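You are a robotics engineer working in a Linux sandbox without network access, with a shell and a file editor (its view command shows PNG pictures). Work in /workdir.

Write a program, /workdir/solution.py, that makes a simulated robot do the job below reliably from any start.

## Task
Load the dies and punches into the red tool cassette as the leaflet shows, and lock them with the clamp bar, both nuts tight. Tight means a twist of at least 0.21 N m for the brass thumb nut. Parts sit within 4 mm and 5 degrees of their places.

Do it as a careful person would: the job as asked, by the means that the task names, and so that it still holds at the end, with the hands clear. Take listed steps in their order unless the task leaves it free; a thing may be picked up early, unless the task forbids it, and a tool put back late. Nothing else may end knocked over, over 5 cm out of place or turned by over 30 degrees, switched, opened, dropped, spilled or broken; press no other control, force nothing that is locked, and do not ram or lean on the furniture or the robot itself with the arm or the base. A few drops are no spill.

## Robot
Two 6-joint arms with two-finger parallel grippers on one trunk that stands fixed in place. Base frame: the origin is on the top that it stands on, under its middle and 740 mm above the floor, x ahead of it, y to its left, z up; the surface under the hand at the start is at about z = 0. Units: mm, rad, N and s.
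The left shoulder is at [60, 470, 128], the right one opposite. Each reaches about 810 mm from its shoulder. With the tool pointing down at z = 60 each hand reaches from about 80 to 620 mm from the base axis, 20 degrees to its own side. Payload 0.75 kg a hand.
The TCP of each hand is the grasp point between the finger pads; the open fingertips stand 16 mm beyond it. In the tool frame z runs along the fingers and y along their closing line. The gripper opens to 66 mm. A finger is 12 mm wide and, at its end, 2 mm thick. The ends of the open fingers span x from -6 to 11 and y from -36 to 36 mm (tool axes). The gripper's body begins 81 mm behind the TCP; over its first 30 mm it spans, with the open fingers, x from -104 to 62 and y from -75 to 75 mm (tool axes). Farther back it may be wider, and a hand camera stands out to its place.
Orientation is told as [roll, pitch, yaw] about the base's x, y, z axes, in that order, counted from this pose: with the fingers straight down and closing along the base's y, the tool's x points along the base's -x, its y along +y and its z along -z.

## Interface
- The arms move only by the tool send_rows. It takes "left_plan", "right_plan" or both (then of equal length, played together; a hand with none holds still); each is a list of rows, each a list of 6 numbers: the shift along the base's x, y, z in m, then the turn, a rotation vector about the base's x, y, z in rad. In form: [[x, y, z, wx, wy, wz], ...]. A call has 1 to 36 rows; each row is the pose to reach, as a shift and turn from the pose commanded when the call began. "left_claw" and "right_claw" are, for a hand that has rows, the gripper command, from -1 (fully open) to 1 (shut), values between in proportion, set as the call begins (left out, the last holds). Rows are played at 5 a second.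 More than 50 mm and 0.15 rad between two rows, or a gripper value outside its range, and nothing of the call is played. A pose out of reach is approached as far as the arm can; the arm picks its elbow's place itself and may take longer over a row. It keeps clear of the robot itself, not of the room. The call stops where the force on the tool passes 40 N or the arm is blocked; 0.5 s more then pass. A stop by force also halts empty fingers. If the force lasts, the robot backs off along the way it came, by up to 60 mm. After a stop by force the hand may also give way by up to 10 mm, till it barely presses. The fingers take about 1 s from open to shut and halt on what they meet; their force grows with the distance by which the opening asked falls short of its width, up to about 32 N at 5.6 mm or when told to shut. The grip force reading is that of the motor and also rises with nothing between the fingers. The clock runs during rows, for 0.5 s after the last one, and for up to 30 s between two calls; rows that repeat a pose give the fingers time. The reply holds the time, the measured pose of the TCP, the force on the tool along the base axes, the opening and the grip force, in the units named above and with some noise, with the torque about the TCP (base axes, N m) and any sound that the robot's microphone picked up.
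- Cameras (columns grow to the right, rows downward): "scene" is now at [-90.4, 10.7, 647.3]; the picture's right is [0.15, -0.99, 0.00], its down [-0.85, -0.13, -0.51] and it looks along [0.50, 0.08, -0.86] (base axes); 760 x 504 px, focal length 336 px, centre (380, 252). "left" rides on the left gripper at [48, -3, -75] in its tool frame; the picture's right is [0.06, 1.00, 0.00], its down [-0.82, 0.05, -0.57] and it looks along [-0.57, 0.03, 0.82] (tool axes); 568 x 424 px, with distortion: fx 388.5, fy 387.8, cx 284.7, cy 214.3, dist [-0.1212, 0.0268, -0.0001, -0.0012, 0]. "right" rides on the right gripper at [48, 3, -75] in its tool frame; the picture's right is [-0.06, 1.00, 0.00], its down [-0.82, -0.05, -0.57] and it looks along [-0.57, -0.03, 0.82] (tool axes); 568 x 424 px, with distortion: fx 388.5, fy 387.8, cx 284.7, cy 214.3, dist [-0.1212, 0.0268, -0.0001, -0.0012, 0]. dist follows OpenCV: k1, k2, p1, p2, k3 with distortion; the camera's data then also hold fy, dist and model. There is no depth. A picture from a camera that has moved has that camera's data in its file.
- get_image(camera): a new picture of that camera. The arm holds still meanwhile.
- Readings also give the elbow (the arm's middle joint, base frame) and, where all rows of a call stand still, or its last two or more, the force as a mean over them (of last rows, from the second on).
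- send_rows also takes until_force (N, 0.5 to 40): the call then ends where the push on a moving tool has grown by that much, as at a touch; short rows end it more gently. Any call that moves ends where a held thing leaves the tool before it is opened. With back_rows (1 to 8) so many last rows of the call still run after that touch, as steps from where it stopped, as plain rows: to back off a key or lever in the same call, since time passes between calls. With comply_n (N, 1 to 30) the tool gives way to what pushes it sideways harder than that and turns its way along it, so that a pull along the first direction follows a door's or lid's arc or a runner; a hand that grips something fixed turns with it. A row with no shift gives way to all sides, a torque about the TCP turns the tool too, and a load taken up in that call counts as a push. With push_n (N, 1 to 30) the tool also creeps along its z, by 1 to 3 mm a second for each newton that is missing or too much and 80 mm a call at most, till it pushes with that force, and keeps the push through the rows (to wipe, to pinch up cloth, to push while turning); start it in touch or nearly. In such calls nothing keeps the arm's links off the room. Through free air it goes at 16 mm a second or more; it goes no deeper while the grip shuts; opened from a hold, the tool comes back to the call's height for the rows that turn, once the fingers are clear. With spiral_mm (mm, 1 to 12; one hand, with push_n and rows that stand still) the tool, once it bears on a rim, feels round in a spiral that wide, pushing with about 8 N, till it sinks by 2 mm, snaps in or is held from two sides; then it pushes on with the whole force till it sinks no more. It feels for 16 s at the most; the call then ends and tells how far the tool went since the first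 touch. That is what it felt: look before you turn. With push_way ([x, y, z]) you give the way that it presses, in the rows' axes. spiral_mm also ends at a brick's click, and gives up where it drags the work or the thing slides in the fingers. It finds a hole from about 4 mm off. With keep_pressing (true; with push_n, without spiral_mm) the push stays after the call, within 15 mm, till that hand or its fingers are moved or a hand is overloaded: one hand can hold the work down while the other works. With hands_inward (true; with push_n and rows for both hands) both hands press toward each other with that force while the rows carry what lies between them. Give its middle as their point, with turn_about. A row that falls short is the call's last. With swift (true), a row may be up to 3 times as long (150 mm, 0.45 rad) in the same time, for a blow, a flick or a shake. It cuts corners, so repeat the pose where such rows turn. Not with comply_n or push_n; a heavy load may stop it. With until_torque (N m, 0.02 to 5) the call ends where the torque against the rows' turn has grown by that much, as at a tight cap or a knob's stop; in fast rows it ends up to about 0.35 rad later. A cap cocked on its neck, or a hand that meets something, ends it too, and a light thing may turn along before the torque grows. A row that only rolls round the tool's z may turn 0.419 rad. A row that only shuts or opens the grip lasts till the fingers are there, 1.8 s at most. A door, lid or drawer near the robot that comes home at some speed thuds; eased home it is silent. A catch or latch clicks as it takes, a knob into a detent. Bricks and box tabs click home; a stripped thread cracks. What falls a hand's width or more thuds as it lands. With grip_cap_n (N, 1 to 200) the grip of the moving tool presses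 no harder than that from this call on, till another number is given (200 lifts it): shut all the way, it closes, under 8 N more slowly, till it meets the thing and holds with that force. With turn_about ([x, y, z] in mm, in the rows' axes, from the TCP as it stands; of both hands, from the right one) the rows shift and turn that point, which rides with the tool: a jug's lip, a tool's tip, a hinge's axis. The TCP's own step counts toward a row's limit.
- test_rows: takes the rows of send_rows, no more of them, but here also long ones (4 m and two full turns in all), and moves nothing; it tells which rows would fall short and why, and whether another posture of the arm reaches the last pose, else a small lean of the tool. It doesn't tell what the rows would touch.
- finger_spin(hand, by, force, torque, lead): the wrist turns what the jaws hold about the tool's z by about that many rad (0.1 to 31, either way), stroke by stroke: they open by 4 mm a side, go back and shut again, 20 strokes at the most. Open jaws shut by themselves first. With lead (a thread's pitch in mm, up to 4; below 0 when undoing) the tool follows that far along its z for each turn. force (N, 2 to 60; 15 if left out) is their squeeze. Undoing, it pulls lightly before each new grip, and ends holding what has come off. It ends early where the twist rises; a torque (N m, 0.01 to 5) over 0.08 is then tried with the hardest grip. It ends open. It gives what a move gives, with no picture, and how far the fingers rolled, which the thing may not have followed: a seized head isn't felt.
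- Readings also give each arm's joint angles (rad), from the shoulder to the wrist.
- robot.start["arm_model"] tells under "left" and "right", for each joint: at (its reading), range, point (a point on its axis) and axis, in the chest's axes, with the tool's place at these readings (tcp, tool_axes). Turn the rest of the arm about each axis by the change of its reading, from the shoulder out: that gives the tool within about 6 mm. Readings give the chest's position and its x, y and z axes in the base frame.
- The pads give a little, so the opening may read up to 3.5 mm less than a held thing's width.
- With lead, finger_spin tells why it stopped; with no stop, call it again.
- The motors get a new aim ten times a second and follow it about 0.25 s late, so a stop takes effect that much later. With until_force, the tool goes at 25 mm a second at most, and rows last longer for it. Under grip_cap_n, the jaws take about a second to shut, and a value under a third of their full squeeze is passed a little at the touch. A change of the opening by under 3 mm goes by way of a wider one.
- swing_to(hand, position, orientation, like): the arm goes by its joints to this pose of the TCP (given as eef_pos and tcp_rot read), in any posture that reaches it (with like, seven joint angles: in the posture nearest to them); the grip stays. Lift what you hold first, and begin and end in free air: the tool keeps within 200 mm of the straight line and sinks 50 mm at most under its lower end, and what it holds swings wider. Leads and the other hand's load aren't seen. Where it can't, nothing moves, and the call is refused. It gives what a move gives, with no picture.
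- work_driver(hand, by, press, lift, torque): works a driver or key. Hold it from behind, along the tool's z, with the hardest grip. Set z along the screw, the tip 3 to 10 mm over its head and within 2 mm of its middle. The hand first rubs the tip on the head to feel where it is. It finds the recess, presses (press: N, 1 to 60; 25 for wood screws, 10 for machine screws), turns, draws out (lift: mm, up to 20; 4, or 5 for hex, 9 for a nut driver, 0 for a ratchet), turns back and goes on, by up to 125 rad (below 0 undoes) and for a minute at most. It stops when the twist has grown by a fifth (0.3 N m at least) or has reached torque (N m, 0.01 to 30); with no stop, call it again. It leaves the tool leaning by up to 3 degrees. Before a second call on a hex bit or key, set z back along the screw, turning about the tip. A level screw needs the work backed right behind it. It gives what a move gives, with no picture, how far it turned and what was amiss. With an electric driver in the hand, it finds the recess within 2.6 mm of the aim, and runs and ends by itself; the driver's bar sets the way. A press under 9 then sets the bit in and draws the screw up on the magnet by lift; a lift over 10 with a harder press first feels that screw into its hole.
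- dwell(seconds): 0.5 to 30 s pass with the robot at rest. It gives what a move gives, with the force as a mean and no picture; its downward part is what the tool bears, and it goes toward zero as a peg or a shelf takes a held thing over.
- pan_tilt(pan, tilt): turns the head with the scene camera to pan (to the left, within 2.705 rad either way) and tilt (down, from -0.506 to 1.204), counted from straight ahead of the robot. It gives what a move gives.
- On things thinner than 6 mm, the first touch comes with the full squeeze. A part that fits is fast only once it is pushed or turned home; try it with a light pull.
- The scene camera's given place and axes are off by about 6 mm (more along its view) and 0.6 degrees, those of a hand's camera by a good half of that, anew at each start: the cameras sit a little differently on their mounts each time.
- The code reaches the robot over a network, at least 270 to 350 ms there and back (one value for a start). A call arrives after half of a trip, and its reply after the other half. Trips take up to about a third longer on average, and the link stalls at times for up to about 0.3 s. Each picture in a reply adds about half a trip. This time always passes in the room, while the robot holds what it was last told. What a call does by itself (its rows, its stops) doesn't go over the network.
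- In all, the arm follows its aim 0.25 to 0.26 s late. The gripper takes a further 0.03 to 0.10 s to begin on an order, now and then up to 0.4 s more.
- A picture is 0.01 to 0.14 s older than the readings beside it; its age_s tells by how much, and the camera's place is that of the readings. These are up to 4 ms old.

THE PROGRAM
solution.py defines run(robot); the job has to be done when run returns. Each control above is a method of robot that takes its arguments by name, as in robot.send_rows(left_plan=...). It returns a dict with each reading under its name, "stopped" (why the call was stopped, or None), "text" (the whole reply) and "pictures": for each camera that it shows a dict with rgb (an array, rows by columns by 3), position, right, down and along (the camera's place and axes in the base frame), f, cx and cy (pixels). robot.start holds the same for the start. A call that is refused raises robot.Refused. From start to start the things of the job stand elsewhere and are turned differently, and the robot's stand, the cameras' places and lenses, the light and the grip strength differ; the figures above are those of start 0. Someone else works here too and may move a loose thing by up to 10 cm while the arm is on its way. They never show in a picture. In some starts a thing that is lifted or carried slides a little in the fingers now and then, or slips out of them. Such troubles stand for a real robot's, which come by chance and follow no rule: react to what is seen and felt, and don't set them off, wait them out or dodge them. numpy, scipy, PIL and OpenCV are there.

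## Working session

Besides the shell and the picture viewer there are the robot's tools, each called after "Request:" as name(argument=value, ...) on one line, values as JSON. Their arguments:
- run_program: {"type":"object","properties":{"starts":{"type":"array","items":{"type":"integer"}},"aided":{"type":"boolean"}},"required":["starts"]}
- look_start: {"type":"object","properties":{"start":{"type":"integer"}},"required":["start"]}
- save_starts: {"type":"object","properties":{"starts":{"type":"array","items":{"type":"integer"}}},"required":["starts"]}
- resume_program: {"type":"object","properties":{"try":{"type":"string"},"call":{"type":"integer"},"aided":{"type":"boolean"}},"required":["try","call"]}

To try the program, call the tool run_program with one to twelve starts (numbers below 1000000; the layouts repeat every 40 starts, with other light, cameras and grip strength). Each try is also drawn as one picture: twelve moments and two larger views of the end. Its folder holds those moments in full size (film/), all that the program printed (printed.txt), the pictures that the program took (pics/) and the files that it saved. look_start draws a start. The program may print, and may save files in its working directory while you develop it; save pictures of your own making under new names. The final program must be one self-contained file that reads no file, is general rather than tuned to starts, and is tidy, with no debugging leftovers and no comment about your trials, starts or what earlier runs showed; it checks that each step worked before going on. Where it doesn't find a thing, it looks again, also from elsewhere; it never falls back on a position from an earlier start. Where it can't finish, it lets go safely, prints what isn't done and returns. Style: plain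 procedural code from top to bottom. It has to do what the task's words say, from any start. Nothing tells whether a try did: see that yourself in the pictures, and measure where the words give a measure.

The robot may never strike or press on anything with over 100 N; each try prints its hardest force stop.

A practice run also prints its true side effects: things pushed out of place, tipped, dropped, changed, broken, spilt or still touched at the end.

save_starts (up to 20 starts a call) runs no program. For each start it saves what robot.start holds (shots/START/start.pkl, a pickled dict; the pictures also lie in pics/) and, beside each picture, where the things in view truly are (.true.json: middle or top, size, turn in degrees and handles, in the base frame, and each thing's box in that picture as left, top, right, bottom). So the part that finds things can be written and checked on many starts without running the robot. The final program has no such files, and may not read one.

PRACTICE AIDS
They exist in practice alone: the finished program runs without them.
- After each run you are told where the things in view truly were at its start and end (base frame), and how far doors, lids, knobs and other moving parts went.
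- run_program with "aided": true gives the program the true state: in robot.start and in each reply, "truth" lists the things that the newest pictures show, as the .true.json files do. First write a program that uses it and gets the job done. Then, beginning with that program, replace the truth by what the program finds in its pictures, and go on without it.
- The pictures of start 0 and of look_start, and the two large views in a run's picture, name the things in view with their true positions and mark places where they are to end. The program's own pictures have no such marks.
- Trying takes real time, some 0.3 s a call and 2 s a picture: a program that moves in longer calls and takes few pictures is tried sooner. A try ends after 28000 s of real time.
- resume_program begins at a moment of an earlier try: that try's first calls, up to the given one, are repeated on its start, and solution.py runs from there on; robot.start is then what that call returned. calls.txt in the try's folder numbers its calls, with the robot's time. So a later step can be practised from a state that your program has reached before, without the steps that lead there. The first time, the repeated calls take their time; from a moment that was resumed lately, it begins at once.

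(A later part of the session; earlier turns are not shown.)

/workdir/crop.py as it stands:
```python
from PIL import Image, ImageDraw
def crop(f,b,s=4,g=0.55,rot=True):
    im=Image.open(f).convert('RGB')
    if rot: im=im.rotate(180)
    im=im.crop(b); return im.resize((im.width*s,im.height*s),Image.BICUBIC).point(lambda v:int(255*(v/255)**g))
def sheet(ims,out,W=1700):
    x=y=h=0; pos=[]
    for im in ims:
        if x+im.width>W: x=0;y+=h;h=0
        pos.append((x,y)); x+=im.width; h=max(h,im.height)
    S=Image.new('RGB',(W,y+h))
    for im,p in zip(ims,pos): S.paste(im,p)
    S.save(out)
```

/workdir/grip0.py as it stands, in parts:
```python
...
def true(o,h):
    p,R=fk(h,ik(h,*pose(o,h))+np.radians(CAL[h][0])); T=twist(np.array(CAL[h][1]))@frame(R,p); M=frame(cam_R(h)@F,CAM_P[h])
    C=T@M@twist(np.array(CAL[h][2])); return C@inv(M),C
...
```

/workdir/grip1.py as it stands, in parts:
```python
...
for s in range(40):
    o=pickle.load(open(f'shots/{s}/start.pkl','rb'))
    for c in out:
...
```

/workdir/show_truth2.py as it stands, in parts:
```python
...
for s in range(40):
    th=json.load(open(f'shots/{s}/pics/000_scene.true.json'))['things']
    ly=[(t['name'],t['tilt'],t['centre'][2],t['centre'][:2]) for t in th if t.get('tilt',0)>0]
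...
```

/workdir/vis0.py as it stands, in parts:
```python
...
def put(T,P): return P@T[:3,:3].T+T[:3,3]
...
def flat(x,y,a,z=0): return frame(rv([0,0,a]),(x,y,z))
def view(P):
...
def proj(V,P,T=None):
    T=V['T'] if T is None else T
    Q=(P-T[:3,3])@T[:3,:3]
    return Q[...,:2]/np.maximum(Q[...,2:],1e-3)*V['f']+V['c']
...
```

```bash
cd /workdir && cat geo.py && cat ba0.py && cat grip0.py && cat solution.py
```

```text
import numpy as np, cv2, pickle
from vis0 import *
from scipy.ndimage import map_coordinates
G0=dict(cL=280,cW=122,cH=25,sY=31.3,sL=142,sW=15.5,sWi=14,sD=15,stY=117.5,colR=12,colH=7.5,stR=4,stH=28,tipR=3,
 stripeA=52.5,stripeB=58,stripeL=120,scX=53,scY=133,scR=4,
 rL=178,rW=143,rH=20,pX=45,pY=45,pL=55,pW=15.5,rsX=64,rsY=81,
 tW=6.5,tH=14,tC=1,fW=18,fH=21.5,bW=13,dH=59,dC=2,vW=6,vD=6,dB0=38,dB1=46,
 p1=45,p2=54,pw=7,p3=73,pH=80.5,ptop=0.7,pB0=36,pB1=44,e0=58,e1=70,eL=12,
 gap=0,bL=270,bWd=35,bH=8,bhY=117.5,bhR=4.7,hL=90,hW=14,hH=94,hT=14,poY=34,poR=5,nR=14.7,nH=17,nB=5,nh=5,nbR=9)
def loop(P): P=np.array(P,float); return np.stack([P,np.roll(P,-1,0)],1)
def rect(x0,x1,y0,y1,z): return loop([(x0,y0,z),(x1,y0,z),(x1,y1,z),(x0,y1,z)])
def circ(x,y,z,r,n=24): a=np.arange(n)*2*np.pi/n; r=r/np.cos(np.pi/n)**.66; return loop(np.c_[x+r*np.cos(a),y+r*np.sin(a),np.full(n,z)])
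def boxv(x0,x1,y0,y1,z0,z1): return np.array([(x,y,z) for x in (x0,x1) for y in (y0,y1) for z in (z0,z1)],float)
def boxe(x0,x1,y0,y1,z0,z1,bottom=True):
    return np.concatenate([rect(x0,x1,y0,y1,z1)]+[rect(x0,x1,y0,y1,z0)]*bottom+[np.array([[(x,y,z0),(x,y,z1)] for x in (x0,x1) for y in (y0,y1)],float)])
def cylv(x,y,z0,z1,r): return np.concatenate([circ(x,y,z,r*.97,12)[:,0] for z in (z0,z1)])
def sides(x,y,z0,z1,r,eye):
    d=np.array([eye[0]-x,eye[1]-y]); n=np.linalg.norm(d); d/=n; c=min(r/n,1); s=np.sqrt(1-c*c); e=np.array([-d[1],d[0]])
    return np.array([[(*(np.array([x,y])+r*(c*d+k*s*e)),z) for z in (z0,z1)] for k in (-1,1)])
def prism(prof,x0,x1): return np.array([(x,y,z) for x in (x0,x1) for y,z in prof],float)
def mirror(half): return list(half)+[(-y,z) for y,z in half[::-1] if y>0]
def shape(kind,g,eye):
    g=type('g',(),g)
    if kind=='cass':
        H=g.cH; E=[boxe(-g.cW/2,g.cW/2,-g.cL/2,g.cL/2,0,H),rect(-g.stripeB,-g.stripeA,-g.stripeL,g.stripeL,H)]
        S=[boxv(-g.cW/2,g.cW/2,-g.cL/2,g.cL/2,0,H)]
        for k in (-1,1):
            E+=[rect(k*g.sY-g.sW/2,k*g.sY+g.sW/2,-g.sL/2,g.sL/2,H),circ(0,k*g.stY,H+g.colH,g.colR),sides(0,k*g.stY,H,H+g.colH,g.colR,eye),sides(0,k*g.stY,H+g.colH,H+g.stH-1,g.stR,eye),circ(0,k*g.stY,H+g.stH,g.tipR,12)]
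            E+=[circ(j*g.scX,k*g.scY,H+.3,g.scR,12) for j in (-1,1)]
            S+=[cylv(0,k*g.stY,H,H+g.colH,g.colR),cylv(0,k*g.stY,H,H+g.stH-1,g.stR)]
    elif kind=='rack':
        H=g.rH; E=[boxe(-g.rW/2,g.rW/2,-g.rL/2,g.rL/2,0,H)]; S=[boxv(-g.rW/2,g.rW/2,-g.rL/2,g.rL/2,0,H)]
        for j in (-1,1):
            for k in (-1,1): E+=[rect(j*g.pX-g.pW/2,j*g.pX+g.pW/2,k*g.pY-g.pL/2,k*g.pY+g.pL/2,H),circ(j*g.rsX,k*g.rsY,H+.3,g.scR,12)]
    elif kind=='bar':
        E=[boxe(-g.bL/2,g.bL/2,-g.bWd/2,g.bWd/2,0,g.bH),boxe(-g.hL/2,g.hL/2,-g.hW/2,g.hW/2,g.hH-g.hT,g.hH)]
        S=[boxv(-g.bL/2,g.bL/2,-g.bWd/2,g.bWd/2,0,g.bH),boxv(-g.hL/2,g.hL/2,-g.hW/2,g.hW/2,g.hH-g.hT,g.hH)]
        for k in (-1,1):
            E+=[circ(k*g.bhY,0,g.bH,g.bhR,12),sides(k*g.poY,0,g.bH,g.hH-g.hT,g.poR,eye)]; S+=[cylv(k*g.poY,0,g.bH,g.hH-g.hT,g.poR)]
    elif kind=='nut':
        E=[circ(0,0,g.nH,g.nR),circ(0,0,g.nB,g.nR),circ(0,0,g.nH,g.nh,12),sides(0,0,g.nB,g.nH,g.nR,eye),sides(0,0,0,g.nB,g.nbR,eye),circ(0,0,0,g.nbR)]; S=[cylv(0,0,g.nB,g.nH,g.nR),cylv(0,0,0,g.nB,g.nbR)]
    else:
        L=float(kind[1:])/2-g.gap/2
        tang=[(g.tW-g.tC,0),(g.tW,g.tC),(g.tW,g.tH)]; fl=[(g.fW,g.tH),(g.fW,g.fH)]
        S=[prism(mirror(tang),-L,L),prism(mirror(fl),-L,L)]
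        if kind[0]=='d':
            body=[(g.bW,g.fH),(g.bW,g.dH-g.dC),(g.bW-g.dC,g.dH),(g.vW,g.dH),(0,g.dH-g.vD)]; b=(g.dB0,g.dB1)
            S+=[prism([(k*y,z) for y,z in body+[(0,g.fH)]],-L,L) for k in (-1,1)]+[boxv(-L,L,-5,5,5,g.dH-g.vD)]
        else:
            body=[(g.bW,g.fH),(g.bW,g.p1),(g.pw,g.p2),(g.pw,g.p3),(g.ptop,g.pH)]; b=(g.pB0,g.pB1)
            S+=[prism(mirror(body[:3]),-L,L),prism(mirror(body[2:]),-L,L),boxv(-L,L,-5,5,5,70)]
        pr=mirror(tang+fl+body); A=np.array([(-L,y,z) for y,z in pr]); B=A*[-1,1,1]; Bl=B
        if kind[0]=='e':
            B[B[:,2]>g.p2+5,0]+=g.eL
            h=[(L,y,z) for y,z in tang+fl+body[:3]]+[(L,g.pw,g.e0),(L+g.eL,g.pw,g.e1),(L+g.eL,g.pw,g.p3),(L+g.eL,g.ptop,g.pH)]
            Bl=np.array(h+[(x,-y,z) for x,y,z in h[::-1]]); S+=[np.array([(x,k*y,z) for x,y,z in h[-4:]+[(L-5,g.pw,g.e0),(L-5,g.ptop,g.pH),(L-5,g.pw,g.p3)] for k in (-1,1)])]
        E=[loop(A),loop(Bl),np.stack([A,B],1)]+[np.array([[(-L,k*g.bW,z),(L,k*g.bW,z)] for k in (-1,1) for z in b])]
    return np.concatenate(E),S
def planes(v): return np.unique(np.round(ConvexHull(v).equations,5),axis=0)
def hidden(P,eye,PL,shrink=0.25):
    out=np.zeros(len(P),bool)
    for pl in PL:
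        a=P@pl[:,:3].T+pl[:,3]+shrink; b=pl[:,:3]@eye+pl[:,3]+shrink
        with np.errstate(divide='ignore',invalid='ignore'): t=a/(a-b)
        ent=np.where(a>0,np.where(b>0,9,t),0).max(1); ex=np.where((a<=0)&(b>0),t,1).min(1)
        out|=ent<ex
    return out
def profiles(V,uv,n,R,step=0.5):
    s=np.arange(-R-1,R+1.01,step); t=np.c_[-n[:,1],n[:,0]]
    acc=0
    for k in (-1.2,0,1.2):
        X=(uv[:,None]+s[None,:,None]*n[:,None]+k*t[:,None]).astype(np.float32)
        acc=acc+cv2.remap(V['g'],X[...,0],X[...,1],cv2.INTER_CUBIC,borderMode=cv2.BORDER_REPLICATE)/3
    d=np.linalg.norm(acc[:,2:]-acc[:,:-2],axis=2)/(2*step)
    return s[1:-1],d
def peaks(V,uv,n,R,K=4):
    s,d=profiles(V,uv,n,R); a,b,c=d[:,:-2],d[:,1:-1],d[:,2:]
    pk=np.where((b>a)&(b>=c),b,0); off=s[1:-1]+(s[1]-s[0])*0.5*(a-c)/np.minimum(a-2*b+c,-1e-6)
    i=np.argsort(-pk,1)[:,:K]; r=np.arange(len(uv))[:,None]
    return np.clip(off[r,i],-R-1,R+1),pk[r,i]
from geo import *
from devlib import *
import sys
from scipy.optimize import least_squares
from scipy.sparse import lil_matrix
np.set_printoptions(precision=2,suppress=True,linewidth=160)
L=pickle.load(open('runs/006_start0/log.pkl','rb'))
Vs=[]
for i,(n,k,o) in enumerate(L):
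    if 'clock' in o: last=o
    if n in('get_image','start'):
        for c,P in o['pictures'].items():
            if c=='scene': continue
            V=view(P); V['cam']=c; V['rd']=last; V['i']=i; V['T0']=V['T'].copy(); V['g']=255*(np.clip(V['img'],1,255)/255)**0.7; Vs.append(V)
for c in ('left','right'):
    mx=np.percentile([V['img'].max(2) for V in Vs if V['cam']==c],92,axis=0)
    m=cv2.morphologyEx((mx<62).astype(np.uint8),cv2.MORPH_OPEN,np.ones((5,5)))
    m=cv2.morphologyEx(m,cv2.MORPH_CLOSE,np.ones((31,31))); m=cv2.dilate(m,np.ones((11,11)))
    for V in Vs:
        if V['cam']==c: V['ok']=cv2.erode((V['ok']&(m==0)).astype(np.uint8),np.ones((5,5)))>0
def part(c,yaw,tilt=0,h=59,dx=0):
    R=Rz(np.radians(yaw))@Rx(np.radians(tilt)); return frame(R,np.array(c)-R@[dx,0,h/2])
Rr=Rz(np.radians(-86))@Ry(np.pi/2)
O=[['cass',flat(289.7,31,0)],['rack',flat(303,327,0)],['rack',flat(298,-265,0)],['bar',flat(409,67,np.radians(-80))],['nut',flat(452,264,0)],['nut',flat(333,-139,0)],
 ['d20',frame(Rr,np.array([323,212,10])-Rr@[0,0,29.5])],['d30',part([145,205,29.5],171)],['d40',part([211,476,17],12,-98)],['d50',part([345,485,17],-14,-98)],
 ['p25',part([127,-145,40],12,0,80)],['p35',part([452,-343,40],-121,0,80)],['e40',part([423,-149,40],-160,0,80,6)],['e40',part([469,-227,40],-63,0,80,6)]]
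g=dict(G0)
def samples(V,g,O,sp=4):
    eye=V['T'][:3,3]; PL=[]; out=[]
    sh=[shape(k,g,put(inv(T),eye)) for k,T in O]
    for (E,S),(k,T) in zip(sh,O): PL+=[planes(put(T,s)) for s in S]
    for oi,((E,S),(k,T)) in enumerate(zip(sh,O)):
        W=put(T,E); z=((W-eye)@V['T'][:3,2]).min(1); U=proj(V,W); ln=np.linalg.norm(U[:,1]-U[:,0],axis=1)
        n=np.where((z>20)&(ln>1.5),np.clip(np.round(ln/sp),1,100),0).astype(int)
        e=np.repeat(np.arange(len(E)),n)
        if not len(e): continue
        t=np.concatenate([(np.arange(m)+.5)/m for m in n if m]); P=W[e,0]+t[:,None]*(W[e,1]-W[e,0]); uv=proj(V,P)
        d=(U[e,1]-U[e,0])/ln[e,None]; nn=np.c_[-d[:,1],d[:,0]]
        ok=(uv[:,0]>0)&(uv[:,0]<619)&(uv[:,1]>0)&(uv[:,1]<459); ij=np.clip(uv.round().astype(int),0,[619,459]); ok&=V['ok'][ij[:,1],ij[:,0]]
        ok[ok]=~hidden(P[ok],eye,PL)
        if ok.sum()>5: out.append(dict(o=oi,e=e[ok],t=t[ok],uv=uv[ok],n=nn[ok],P=P[ok]))
    return out
def draw(V,g,O,s=1):
    im=cv2.resize(np.clip(V['g'],0,255).astype(np.uint8),None,fx=s,fy=s,interpolation=cv2.INTER_CUBIC)
    for S in samples(V,g,O):
        for u in S['uv']: im[int(round((u[1]+.5)*s-.5)),int(round((u[0]+.5)*s-.5))]=(0,255,0)
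    return im
def coarse(V,R=36):
    S=samples(V,g,O); uv=np.concatenate([s['uv'] for s in S]); n=np.concatenate([s['n'] for s in S]); P=np.concatenate([s['P'] for s in S])
    b=cv2.GaussianBlur(V['g'],(0,0),1.2); gx=cv2.Sobel(b,cv2.CV_32F,1,0)/8; gy=cv2.Sobel(b,cv2.CV_32F,0,1)/8
    maps=[]
    for a in np.arange(8)*np.pi/8:
        al=np.linalg.norm(gx*np.cos(a)+gy*np.sin(a),axis=2); ac=np.linalg.norm(-gx*np.sin(a)+gy*np.cos(a),axis=2)
        r=np.maximum(al-1.5*ac,0); r=r/(r+3)*V['ok']; maps.append(cv2.GaussianBlur(cv2.dilate(r.astype(np.float32),np.ones((3,3))),(0,0),1))
    maps=np.array(maps); k=np.round(np.arctan2(n[:,1],n[:,0])/(np.pi/8)).astype(int)%8
    best=(-1,)
    for roll in np.radians([0,1.5,3,4.5]):
      for dz in (-8,0,8):
        for a in np.arange(-R,R+1,3)/388:
            for c in np.arange(-R,R+1,3)/388:
                T=V['T']@twist([0,0,dz,a,c,roll]); ij=np.clip(proj(V,P[::2],T).round().astype(int),0,[619,459])
                sc=maps[k[::2],ij[:,1],ij[:,0]].mean()
                if sc>best[0]: best=(sc,T,(a,c,roll,dz))
    V['T']=best[1]; return best[0],np.degrees(best[2][:3]),best[2][3]
if __name__=='__main__':
    for V in Vs: print(V['i'],coarse(V))
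    pickle.dump([V['T'] for V in Vs],open('ba_T.pkl','wb'))
    from PIL import Image
    from crop import sheet
    sheet([Image.fromarray(draw(Vs[i],g,O)) for i in (2,5,8,10,14,16,23,26,32)],'pics/a.png',1860)
from geo import *
from devlib import *
from PIL import Image, ImageDraw
from crop import sheet
L=pickle.load(open('runs/007_start0/log.pkl','rb'))
F=np.diag([-1.,-1,1])
CAL={'left':([-0.14,-0.11,-0.22,0.22,-1.85,-3.34],[-7.63,0.07,-0.35,-1.08e-3,3.07e-3,0.52e-3],[-6.25,-2.,-4.91,0.02/57,0.06/57,0]),
'right':([0.03,-0.21,-0.25,0.18,-1.57,0.93],[-6.59,-0.36,-0.68,-1.35e-3,6.22e-3,-0.56e-3],[-0.08,-2.39,3.08,0.64/57,0.03/57,0.05/57])}
def true(o,h):
    p,R=fk(h,ik(h,*pose(o,h))+np.radians(CAL[h][0])); T=twist(np.array(CAL[h][1]))@frame(R,p); M=frame(cam_R(h)@F,CAM_P[h])
    C=T@M@twist(np.array(CAL[h][2])); return C@inv(M),C
Vs=[]
for n,k,o in L:
    if 'clock' in o: last=o
    if n=='get_image':
        c=k['camera']; V=view(o['pictures'][c]); V['T']=true(last,c)[1]; V['rd']=last; V['cam']=c; Vs.append(V)
if __name__=='__main__':
    ims=[]
    for i,ax in ((0,0),(3,1)):
        V=Vs[i]; T=true(V['rd'],'left')[0]; s=3
        a,z=np.meshgrid(np.arange(130,-130,-1/s),np.arange(-260,30,1/s)); P=np.zeros(a.shape+(3,)); P[...,ax]=a; P[...,2]=z
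        uv=proj(V,put(T,P)).astype(np.float32); im=cv2.remap(V['img'],uv[...,0],uv[...,1],cv2.INTER_CUBIC)
        im=Image.fromarray((255*(np.clip(im,0,255)/255)**.5).astype(np.uint8)); d=ImageDraw.Draw(im)
        for v in range(-120,130,20): d.line([((130-v)*s,0),((130-v)*s,999)],fill=(0,160,0)); d.text(((130-v)*s+2,0),str(v),fill=(255,0,0))
        for v in range(-240,30,20): d.line([(0,(v+260)*s),(999,(v+260)*s)],fill=(0,160,0)); d.text((0,(v+260)*s),str(v),fill=(255,0,0))
        ims.append(im)
    for i in (4,7):
        im=Image.fromarray((255*(np.clip(Vs[i]['img'],0,255)/255)**.5).astype(np.uint8)).crop((0,0,620,340)).resize((775,425),Image.BICUBIC); ims.append(im)
    sheet(ims,'pics/a.png',1560)
import sys, os
sys.path.insert(0,'/workdir')
from devlib import *
def run(robot):
    D=Dev2(robot); t0=time.time()
    D.move('right',[250,-300,220],ori(0))
    h='left'; R=ori(-90,0)
    D.move(h,[260,40,200],R)
    p=np.array([260,40,130.]); D.move(h,p,R)
    def mv(d,hold=0):
        nonlocal p
        p=p+d; D.move(h,p,R,hold=hold)
    for i in range(3): D.call('dwell',seconds=3)
    for i in range(6): mv([0,0,-1])
    for i in range(14): mv([0,0,3])
    for i in range(14): mv([0,0,-3])
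    for i in range(8): mv([1.5,0,0])
    for i in range(12): mv([-1.5,0,0])
    for i in range(8): mv([0,1.5,0])
    for i in range(12): mv([0,-1.5,0])
    for i in range(4): mv([0,0,0],hold=5)
    for d in ([0,0,20],[0,0,-20],[20,0,0],[-20,0,0],[0,20,0],[0,-20,0]): mv(d); mv([0,0,0])
    print('real',time.time()-t0)
    D.move(h,[250,150,200],ori(-90,0))
    for yaw in (0,-90,-135):
        D.move(h,[250,150,200],ori(yaw,0))
        if D.move('right',[250,-130,260],ori(90,45)): D.pic('right')
    D.move(h,[250,150,200],ori(90,0)) or D.move(h,[250,150,200],ori(-20,0)) 
    D.move(h,[250,150,200],ori(90,0)); D.pic('right')
    p,R=view_pose(h,[300,330,20],120,-90,-10,30); D.move(h,[250,250,200],ori(0,0)); D.move(h,p+[0,0,80],R); D.move(h,p,R)
    for c in (-1,-0.5,0,0.3,0.6,1):
        D.move(h,p,R,claw=c,hold=6); D.pic(h)
    print('real',time.time()-t0)
    D.save()
```

View /workdir/start0/pics/000_scene.png

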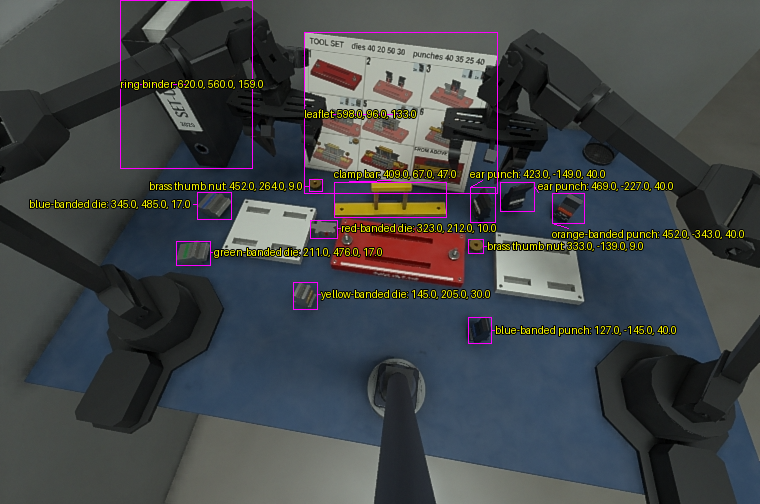

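```bash
cd /workdir && cat crop.py mont.py && python3 - <<'E'
import json,pickle
t=json.load(open('shots/0/pics/000_scene.true.json'))
print(type(t)); 
for x in (t if isinstance(t,list) else t.get('things',t)): print(x)
E
ls shots/0/pics
```

```text
from PIL import Image, ImageDraw
def crop(f,b,s=4,g=0.55,rot=True):
    im=Image.open(f).convert('RGB')
    if rot: im=im.rotate(180)
    im=im.crop(b); return im.resize((im.width*s,im.height*s),Image.BICUBIC).point(lambda v:int(255*(v/255)**g))
def sheet(ims,out,W=1700):
    x=y=h=0; pos=[]
    for im in ims:
        if x+im.width>W: x=0;y+=h;h=0
        pos.append((x,y)); x+=im.width; h=max(h,im.height)
    S=Image.new('RGB',(W,y+h))
    for im,p in zip(ims,pos): S.paste(im,p)
    S.save(out)
import sys,glob
from PIL import Image, ImageDraw
def mont(files,out,cols=3,rot=True,scale=1.0):
    ims=[]
    for f in files:
        im=Image.open(f).convert('RGB')
        if rot and 'scene' not in f: im=im.rotate(180)
        if scale!=1: im=im.resize((int(im.width*scale),int(im.height*scale)),Image.LANCZOS)
        ImageDraw.Draw(im).text((3,3),f.split('/')[-1],fill=(255,255,0))
        ims.append(im)
    w=max(i.width for i in ims);h=max(i.height for i in ims)
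    W=Image.new('RGB',(w*cols,h*((len(ims)+cols-1)//cols)))
    for i,im in enumerate(ims): W.paste(im,((i%cols)*w,(i//cols)*h))
    W.save(out)
if __name__=='__main__':
    mont(sys.argv[4:],sys.argv[1],int(sys.argv[2]),True,float(sys.argv[3]))
<class 'dict'>
{'name': 'green-banded die', 'centre': [211.0, 476.0, 17.0], 'size': [40.0, 36.0, 59.0], 'yaw': 12.0, 'tilt': 98, 'foot_top_z': [-5.0, 39.0], 'box': [176, 241, 210, 265]}
{'name': 'red-banded die', 'centre': [323.0, 212.0, 10.0], 'size': [20.0, 36.0, 59.0], 'yaw': -63.0, 'tilt': 90, 'foot_top_z': [0.0, 20.0], 'box': [310, 220, 337, 238]}
{'name': 'blue-banded die', 'centre': [345.0, 485.0, 17.0], 'size': [50.0, 36.0, 59.0], 'yaw': -14.0, 'tilt': 98, 'foot_top_z': [-5.0, 39.0], 'box': [197, 192, 231, 219]}
{'name': 'yellow-banded die', 'centre': [145.0, 205.0, 30.0], 'size': [30.0, 36.0, 59.0], 'yaw': 171.0, 'tilt': 0, 'foot_top_z': [0.0, 59.0], 'box': [293, 282, 317, 309]}
{'name': 'ear punch', 'centre': [469.0, -227.0, 40.0], 'size': [52.0, 36.0, 80.0], 'yaw': -63.0, 'tilt': 0, 'foot_top_z': [0.0, 81.0], 'box': [500, 182, 534, 211]}
{'name': 'orange-banded punch', 'centre': [452.0, -343.0, 40.0], 'size': [35.0, 36.0, 80.0], 'yaw': -121.0, 'tilt': 0, 'foot_top_z': [0.0, 81.0], 'box': [552, 193, 584, 223]}
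{'name': 'blue-banded punch', 'centre': [127.0, -145.0, 40.0], 'size': [25.0, 36.0, 80.0], 'yaw': 12.0, 'tilt': 0, 'foot_top_z': [0.0, 81.0], 'box': [468, 317, 491, 343]}
{'name': 'ear punch', 'centre': [423.0, -149.0, 40.0], 'size': [52.0, 36.0, 80.0], 'yaw': -160.0, 'tilt': 0, 'foot_top_z': [0.0, 81.0], 'box': [470, 187, 495, 222]}
{'name': 'clamp bar', 'centre': [409.0, 67.0, 47.0], 'size': [270.0, 35.0, 94.0], 'yaw': -80.0, 'tilt': 0, 'foot_top_z': [0.0, 94.0], 'box': [334, 182, 446, 217]}
{'name': 'brass thumb nut', 'centre': [452.0, 264.0, 9.0], 'size': [30.0, 30.0, 17.0], 'yaw': 44.0, 'tilt': 0, 'foot_top_z': [0.0, 17.0], 'box': [309, 179, 322, 191]}
{'name': 'brass thumb nut', 'centre': [333.0, -139.0, 9.0], 'size': [30.0, 30.0, 17.0], 'yaw': -40.0, 'tilt': 0, 'foot_top_z': [0.0, 17.0], 'box': [468, 239, 483, 253]}
{'name': 'leaflet', 'centre': [598.0, 96.0, 133.0], 'size': [420.0, 193.0, 265.0], 'yaw': -93.0, 'tilt': 0, 'foot_top_z': [0.0, 265.0], 'box': [304, 32, 497, 193]}
{'name': 'ring binder', 'centre': [620.0, 560.0, 159.0], 'size': [78.0, 285.0, 318.0], 'yaw': -88.0, 'tilt': 0, 'foot_top_z': [0.0, 318.0], 'box': [120, 0, 252, 168]}
000_left.json
000_left.png
000_left.true.json
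000_right.json
000_right.png
000_right.true.json
000_scene.json
000_scene.png
000_scene.true.json
```

```bash
cd /workdir && python3 - <<'E'
import json,pickle,numpy as np,cv2
from PIL import Image,ImageDraw
from vis0 import *
from crop import sheet
ims=[]
for s in range(40):
    st=pickle.load(open(f'shots/{s}/start.pkl','rb')); V=view(st['pictures']['scene'])
    t=json.load(open(f'shots/{s}/pics/000_scene.true.json'))['things']
    l=[x for x in t if x['name']=='leaflet'][0]
    T=flat(l['centre'][0],l['centre'][1],np.radians(l['yaw']))
    u,v=np.meshgrid(np.arange(-215,215,1.2),np.arange(320,225,-1.2))
    a=np.radians(27); P=np.stack([u,-95+v*np.sin(a),v*np.cos(a)],-1)
    uv=proj(V,put(T,P)).astype(np.float32); im=cv2.remap(V['img'],uv[...,0],uv[...,1],cv2.INTER_CUBIC)
    im=Image.fromarray(np.clip(im*255/np.percentile(im,95),0,255).astype(np.uint8)); ImageDraw.Draw(im).text((0,0),str(s),fill=(255,0,0)); ims.append(im)
sheet(ims,'pics/a.png',1440)
E
```

```text
Traceback (most recent call last):
  File "<stdin>", line 9, in <module>
IndexError: list index out of range
```

View /workdir/pics/a.png

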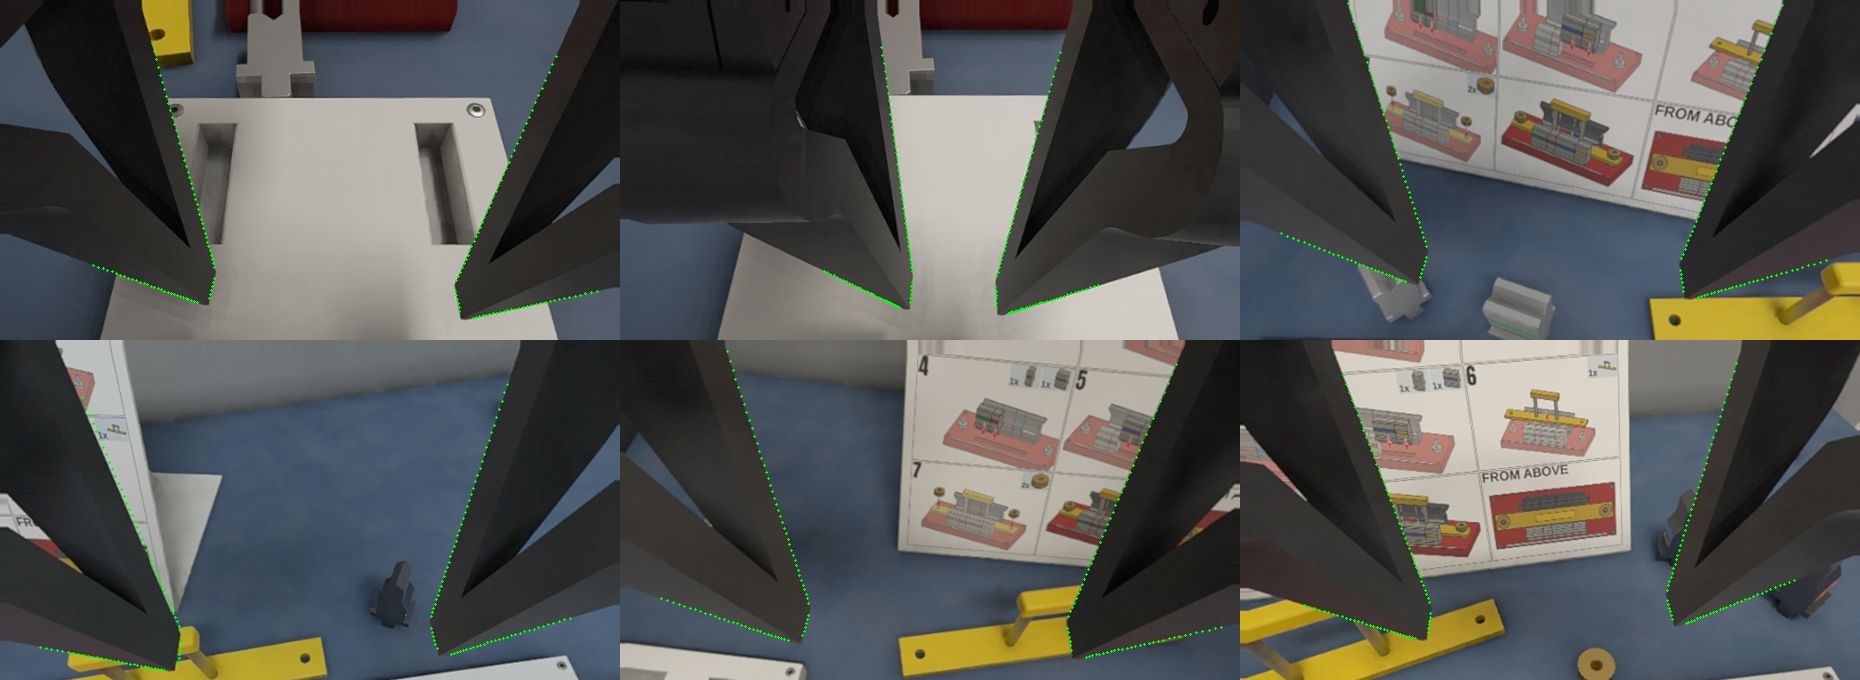

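```bash
cd /workdir && python3 - <<'E'
import json,pickle,numpy as np,cv2
from PIL import Image,ImageDraw
from vis0 import *
from crop import sheet
ims=[]
for s in range(40):
    st=pickle.load(open(f'shots/{s}/start.pkl','rb')); V=view(st['pictures']['scene'])
    t=sum([json.load(open(f'shots/{s}/pics/000_{c}.true.json'))['things'] for c in ('scene','left','right')],[])
    l=[x for x in t if x['name']=='leaflet']
    if not l: print(s,'none'); continue
    l=l[0]
    T=flat(l['centre'][0],l['centre'][1],np.radians(l['yaw']))
    u,v=np.meshgrid(np.arange(-215,215,1.2),np.arange(320,225,-1.2))
    a=np.radians(27); P=np.stack([u,-95+v*np.sin(a),v*np.cos(a)],-1)
    uv=proj(V,put(T,P)).astype(np.float32); im=cv2.remap(V['img'],uv[...,0],uv[...,1],cv2.INTER_CUBIC)
    im=Image.fromarray(np.clip(im*255/np.percentile(im,95),0,255).astype(np.uint8)); ImageDraw.Draw(im).text((0,0),str(s),fill=(255,0,0)); ims.append(im)
sheet(ims,'pics/a.png',1440)
E
```

```text
5 none
8 none<stdin>:16: RuntimeWarning: divide by zero encountered in divide
<stdin>:16: RuntimeWarning: invalid value encountered in divide
<stdin>:16: RuntimeWarning: invalid value encountered in cast
```

View /workdir/pics/a.png

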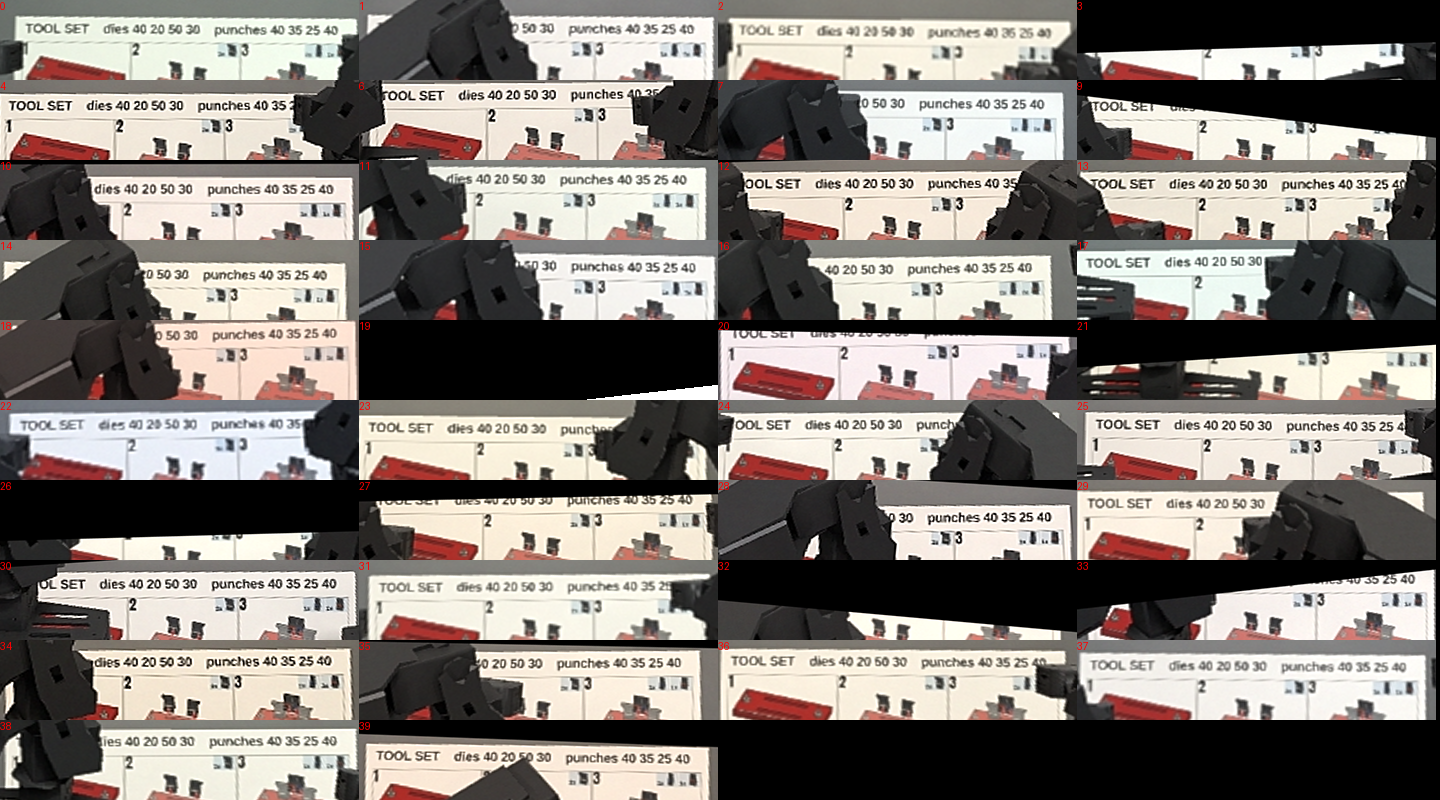

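```bash
cd /workdir && cat ba1.py | head -60 && python3 - <<'E'
import pickle,numpy as np
np.set_printoptions(precision=2,suppress=True,linewidth=160)
d=pickle.load(open('ba_1.pkl','rb'))
print(type(d),len(d))
for x in d:
    if isinstance(x,dict): print({k:round(float(v),2) for k,v in x.items()})
    elif isinstance(x,list) and isinstance(x[0],list):
        for k,T in x: print(k,T[:3,3],T[:3,0],T[:3,2])
E
```

```text
from ba0 import *
for V,T in zip(Vs,pickle.load(open('ba_T.pkl','rb'))): V['T']=T
keys=[k for k in g if k not in ('sWi','sD')]
gs={k:2. for k in keys}; gs.update(bL=0.01,gap=.3,ptop=.3,tC=.3)
O0=[T.copy() for k,T in O]
USE={}
def step(R,sig,free_g=True):
    nv=len(Vs); no=len(O); N=6*nv+6*no+len(keys); H=np.zeros((N,N)); b=np.zeros(N); st=[]
    for vi,V in enumerate(Vs):
        eye=V['T'][:3,3]; cnt=0; ss=0; tot=0
        for S in samples(V,g,O):
            k,T=O[S['o']]; P=S['P']; n=S['n']
            off,pk=peaks(V,S['uv'],n,R); w=pk/(pk+3)*np.exp(-off**2/(2*sig*sig))*(pk>1); W=w.sum(1); r=(w*off).sum(1)/np.maximum(W,1e-9); wt=W/(W+0.1)*np.minimum(pk.max(1)/6,1)
            Q=(P-eye)@V['T'][:3,:3]; D=np.c_[n,-(n*Q[:,:2]).sum(1)/Q[:,2]]*V['f']/Q[:,2:]@V['T'][:3,:3].T
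            Jc=-np.c_[D,np.cross(P-eye,D)]; Jo=np.c_[D,np.cross(P-T[:3,3],D)]
            e0=put(inv(T),eye); E=shape(k,g,e0)[0]
            if k not in USE: USE[k]=[j for j,a in enumerate(keys) if np.abs(shape(k,{**g,a:g[a]+.01},e0)[0]-E).max()>1e-6]
            Jg=[]
            for j in USE[k]:
                dE=(shape(k,{**g,keys[j]:g[keys[j]]+.01},e0)[0]-E)/.01; dP=dE[S['e'],0]*(1-S['t'][:,None])+dE[S['e'],1]*S['t'][:,None]
                Jg.append((dP@T[:3,:3].T*D).sum(1))
            J=np.c_[Jc,Jo,np.array(Jg).T]; ix=np.r_[6*vi+np.arange(6),6*nv+6*S['o']+np.arange(6),6*nv+6*no+np.array(USE[k])]
            wt=wt/(sig*sig*4); H[np.ix_(ix,ix)]+=J.T@(J*wt[:,None]); b[ix]+=J.T@(r*wt); cnt+=wt.sum(); ss+=(wt*r*r).sum(); tot+=len(r)/(sig*sig*4)
        st.append((np.sqrt(ss/cnt),cnt/tot))
        d=np.r_[V['T0'][:3,3]-eye,Rot.from_matrix(V['T0'][:3,:3]@V['T'][:3,:3].T).as_rotvec()]; p=1/np.array([8,8,8,.06,.06,.06])**2; i=6*vi+np.arange(6); H[i,i]+=p; b[i]+=p*d
    for oi,(k,T) in enumerate(O):
        i=6*nv+6*oi+np.arange(6); s=np.array([5,5,1e-3,1e-5,1e-5,.05]) if oi<3 else np.array([.5,.5,1e-3,1e-5,1e-5,.01])
        if oi==6: s=np.array([3,3,1e-3,1e-5,1e-5,.1])
        if oi in(8,9): s=np.array([1,1,1,.02,.02,.01])
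        d=np.r_[O0[oi][:3,3]-T[:3,3],Rot.from_matrix(O0[oi][:3,:3]@T[:3,:3].T).as_rotvec()]; H[i,i]+=1/s**2; b[i]+=d/s**2
    for j,a in enumerate(keys):
        i=6*nv+6*no+j; s=gs[a] if free_g else 1e-3; H[i,i]+=1/s**2; b[i]+=(G0[a]-g[a])/s**2
    x=np.linalg.solve(H,b)*1.3
    for vi,V in enumerate(Vs): d=x[6*vi:][:6]; V['T']=frame(rv(d[3:])@V['T'][:3,:3],V['T'][:3,3]+d[:3])
    for oi in range(no): d=x[6*nv+6*oi:][:6]; T=O[oi][1]; O[oi][1]=frame(rv(d[3:])@T[:3,:3],T[:3,3]+d[:3])
    for j,a in enumerate(keys): g[a]+=x[6*nv+6*no+j]
    return np.array(st),np.sqrt(np.diag(np.linalg.inv(H)))
if __name__=='__main__':
    for R,sig,fg in [(14,6,0)]*4+[(10,4,0)]*3+[(10,4,1)]*4+[(7,2.5,1)]*6+[(5,1.5,1)]*6+[(3,.9,1)]*8+[(3,.6,1)]*6:
        st,sd=step(R,sig,fg)
    print(st.T)
    print({k:round(float(g[k]),2) for k in keys})
    for k,T in O: print(k,T[:3,3],Rot.from_matrix(T[:3,:3]).as_euler('xyz',degrees=True))
    pickle.dump(([V['T'] for V in Vs],g,O,sd),open('ba_1.pkl','wb'))
    from PIL import Image
    from crop import sheet
    sheet([Image.fromarray(draw(Vs[i],g,O)) for i in (2,5,8,14,16,23,28,31,33)],'pics/a.png',1860)
<class 'tuple'> 4
{'cL': 283.46, 'cW': 123.39, 'cH': 23.55, 'sY': 31.91, 'sL': 141.36, 'sW': 13.79, 'sWi': 14.0, 'sD': 15.0, 'stY': 118.07, 'colR': 11.86, 'colH': 7.96, 'stR': 2.49, 'stH': 28.07, 'tipR': 4.01, 'stripeA': 53.99, 'stripeB': 59.15, 'stripeL': 119.84, 'scX': 52.86, 'scY': 133.04, 'scR': 2.53, 'rL': 175.74, 'rW': 143.68, 'rH': 19.31, 'pX': 44.89, 'pY': 45.04, 'pL': 55.94, 'pW': 15.15, 'rsX': 64.65, 'rsY': 81.51, 'tW': 6.45, 'tH': 13.86, 'tC': 1.42, 'fW': 17.85, 'fH': 21.8, 'bW': 12.97, 'dH': 58.82, 'dC': 1.83, 'vW': 5.96, 'vD': 6.9, 'dB0': 34.98, 'dB1': 42.88, 'p1': 43.11, 'p2': 53.74, 'pw': 6.9, 'p3': 73.65, 'pH': 80.47, 'ptop': 0.88,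 'pB0': 34.53, 'pB1': 43.07, 'e0': 57.93, 'e1': 71.43, 'eL': 11.74, 'gap': 0.69, 'bL': 270.0, 'bWd': 35.12, 'bH': 7.5, 'bhY': 118.03, 'bhR': 4.7, 'hL': 88.35, 'hW': 15.33, 'hH': 91.97, 'hT': 12.68, 'poY': 34.03, 'poR': 4.91, 'nR': 14.85, 'nH': 16.66, 'nB': 5.75, 'nh': 5.06, 'nbR': 8.87}
cass [290.21  29.78   0.  ] [ 1. -0. -0.] [ 0. -0.  1.]
rack [300.06 329.85   0.  ] [ 1. -0.  0.] [-0. -0.  1.]
rack [ 300.1  -270.26   -0.  ] [ 1. -0.  0.] [-0.  0.  1.]
bar [409.57  66.99   0.  ] [ 0.17 -0.98 -0.  ] [-0. -0.  1.]
nut [452.2  264.25   0.  ] [ 1.   -0.01 -0.  ] [ 0. -0.  1.]
nut [ 332.86 -139.02    0.  ] [1. 0. 0.] [-0. -0.  1.]
d20 [321.23 241.29  10.  ] [-0.  0. -1.] [ 0.07 -1.   -0.  ]
d30 [144.54 204.14  -0.  ] [-0.99  0.16 -0.  ] [-0.  0.  1.]
d40 [216.72 447.46  21.34] [0.98 0.21 0.  ] [-0.21  0.97 -0.14]
d50 [338.09 456.28  20.55] [ 0.97 -0.24  0.  ] [ 0.24  0.96 -0.14]
p25 [ 126.67 -144.73   -0.  ] [0.98 0.2  0.  ] [-0.  0.  1.]
p35 [ 452.71 -342.89   -0.  ] [-0.52 -0.86  0.  ] [0. 0. 1.]
e40 [ 428.37 -146.77    0.  ] [-0.94 -0.34  0.  ] [0. 0. 1.]
e40 [ 466.1  -221.96   -0.  ] [ 0.45 -0.89  0.  ] [-0.  0.  1.]
```

```bash
cd /workdir && python3 - <<'E'
import json,pickle,numpy as np,cv2
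from vis0 import *
for s in range(40):
    st=pickle.load(open(f'shots/{s}/start.pkl','rb')); V=view(st['pictures']['scene'])
    x,y=np.meshgrid(np.arange(100,480,1.),np.arange(-500,500,1.),indexing='ij')
    uv=proj(V,np.stack([x,y,x*0+22],-1)).astype(np.float32); im=cv2.remap(V['img'],uv[...,0],uv[...,1],cv2.INTER_LINEAR)
    r,g,b=im.transpose(2,0,1)
    out=[]
    for m,k in (((r>2*g)&(r>2*b)&(r>40),1),((im.min(2)>0.75*np.percentile(im.min(2),97))&(x<440),2)):
        m=cv2.morphologyEx(m.astype(np.uint8),cv2.MORPH_OPEN,np.ones((7,7)))
        cs=sorted(cv2.findContours(m,cv2.RETR_EXTERNAL,cv2.CHAIN_APPROX_SIMPLE)[0],key=cv2.contourArea)[::-1][:k]
        o=[]
        for c in cs:
            (cy,cx),(w,h),a=cv2.minAreaRect(c)
            if a>45: a-=90; w,h=h,w
            o.append((round(cx+100),round(cy-500),round(-a),round(w),round(h)))
        out+=sorted(o,key=lambda t:-t[1])
    print(s,out)
E
```

```text
0 [(287, 28, 0, 280, 131), (301, 322, 0, 172, 142), (296, -265, 0, 170, 141)]
1 [(281, -64, -1, 283, 134), (296, 233, -1, 177, 144), (290, -361, 0, 172, 141)]
2 [(286, 30, -1, 281, 132), (301, 324, 0, 173, 142), (294, -262, 0, 169, 141)]
3 [(278, -27, 1, 284, 133), (286, 271, 1, 174, 142), (294, -325, 1, 175, 142)]
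4 [(290, -10, 0, 282, 133), (302, 287, 0, 174, 143), (303, -306, 0, 172, 142)]
5 [(288, -75, 0, 288, 136), (298, 228, 0, 176, 145), (303, -378, 0, 177, 146)]
6 [(249, -26, 0, 288, 135), (260, 275, 0, 175, 145), (261, -329, 0, 176, 145)]
7 [(288, 40, 0, 285, 133), (301, 340, 1, 176, 143), (300, -258, 0, 173, 143)]
8 [(296, 138, 0, 287, 135), (309, 424, 0, 150, 144), (309, -165, 0, 176, 145)]
9 [(288, 32, 0, 283, 134), (299, 329, 0, 172, 142), (301, -264, 0, 172, 142)]
10 [(279, 32, 0, 287, 136), (291, 332, 0, 175, 142), (290, -269, 0, 175, 142)]
11 [(291, 41, 0, 288, 138), (303, 344, 0, 178, 146), (302, -260, 0, 175, 146)]
12 [(289, 126, 0, 285, 136), (300, 418, 0, 161, 142), (302, -174, 0, 175, 143)]
13 [(289, 39, 0, 284, 134), (302, 336, 0, 175, 143), (301, -259, 0, 172, 144)]
14 [(282, -14, 0, 281, 134), (294, 280, 0, 172, 140), (292, -307, 1, 170, 141)]
15 [(287, 32, -1, 282, 132), (302, 330, 0, 175, 143), (296, -264, 0, 171, 142)]
16 [(286, -6, 1, 283, 135), (291, 292, 1, 174, 143), (303, -303, 1, 173, 143)]
17 [(241, 34, 1, 284, 133), (249, 332, 1, 175, 144), (256, -266, 0, 175, 143)]
18 [(303, 22, 0, 287, 137), (313, 321, 0, 173, 144), (318, -280, 0, 178, 147)]
19 [(288, 22, 0, 283, 135), (301, 317, 0, 171, 142), (301, -276, 0, 174, 144)]
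20 [(299, 30, 1, 291, 139), (309, 334, 1, 177, 148), (315, -276, 0, 179, 148)]
21 [(241, -26, -1, 291, 135), (257, 279, -1, 178, 147), (249, -328, -1, 176, 146)]
22 [(286, -26, 0, 284, 132), (296, 273, 0, 174, 144), (300, -325, 1, 175, 144)]
23 [(281, -59, 0, 284, 134), (294, 239, 0, 175, 143), (292, -356, 0, 172, 142)]
24 [(290, 140, 0, 283, 133), (302, 424, 0, 149, 142), (302, -158, 0, 173, 142)]
25 [(238, -18, 0, 283, 132), (252, 280, 0, 174, 144), (246, -315, 0, 172, 143)]
26 [(275, 28, 0, 283, 133), (286, 324, 0, 172, 142), (288, -270, 0, 173, 142)]
27 [(294, 30, 0, 286, 137), (305, 329, 0, 174, 144), (306, -272, 0, 176, 145)]
28 [(276, 24, 0, 277, 131), (288, 316, 0, 169, 139), (290, -269, 0, 171, 140)]
29 [(286, -64, 0, 289, 135), (299, 238, 0, 177, 145), (298, -364, 0, 173, 143)]
30 [(240, -23, 0, 284, 133), (254, 274, 0, 173, 142), (250, -322, 0, 175, 143)]
31 [(292, 28, 0, 279, 132), (304, 320, 0, 171, 142), (304, -267, 0, 172, 143)]
32 [(289, -58, 0, 283, 136), (301, 240, 0, 175, 142), (299, -354, 0, 171, 142)]
33 [(294, 74, 0, 288, 137), (305, 373, 0, 172, 143), (306, -226, 0, 176, 145)]
34 [(291, 27, 0, 286, 135), (302, 320, 0, 162, 143), (305, -273, 0, 175, 145)]
35 [(291, 90, 1, 285, 138), (299, 388, 1, 174, 143), (304, -208, 0, 173, 144)]
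36 [(293, -66, 0, 286, 136), (306, 234, 0, 177, 145), (304, -365, 0, 174, 143)]
37 [(286, -62, 0, 283, 133), (299, 236, 0, 176, 144), (298, -360, 0, 172, 141)]
38 [(234, 28, 0, 287, 134), (247, 330, 0, 175, 144), (246, -275, 0, 178, 146)]
39 [(277, 34, 0, 280, 133), (252, 262, -40, 56, 114), (286, -259, 0, 170, 139)]
```

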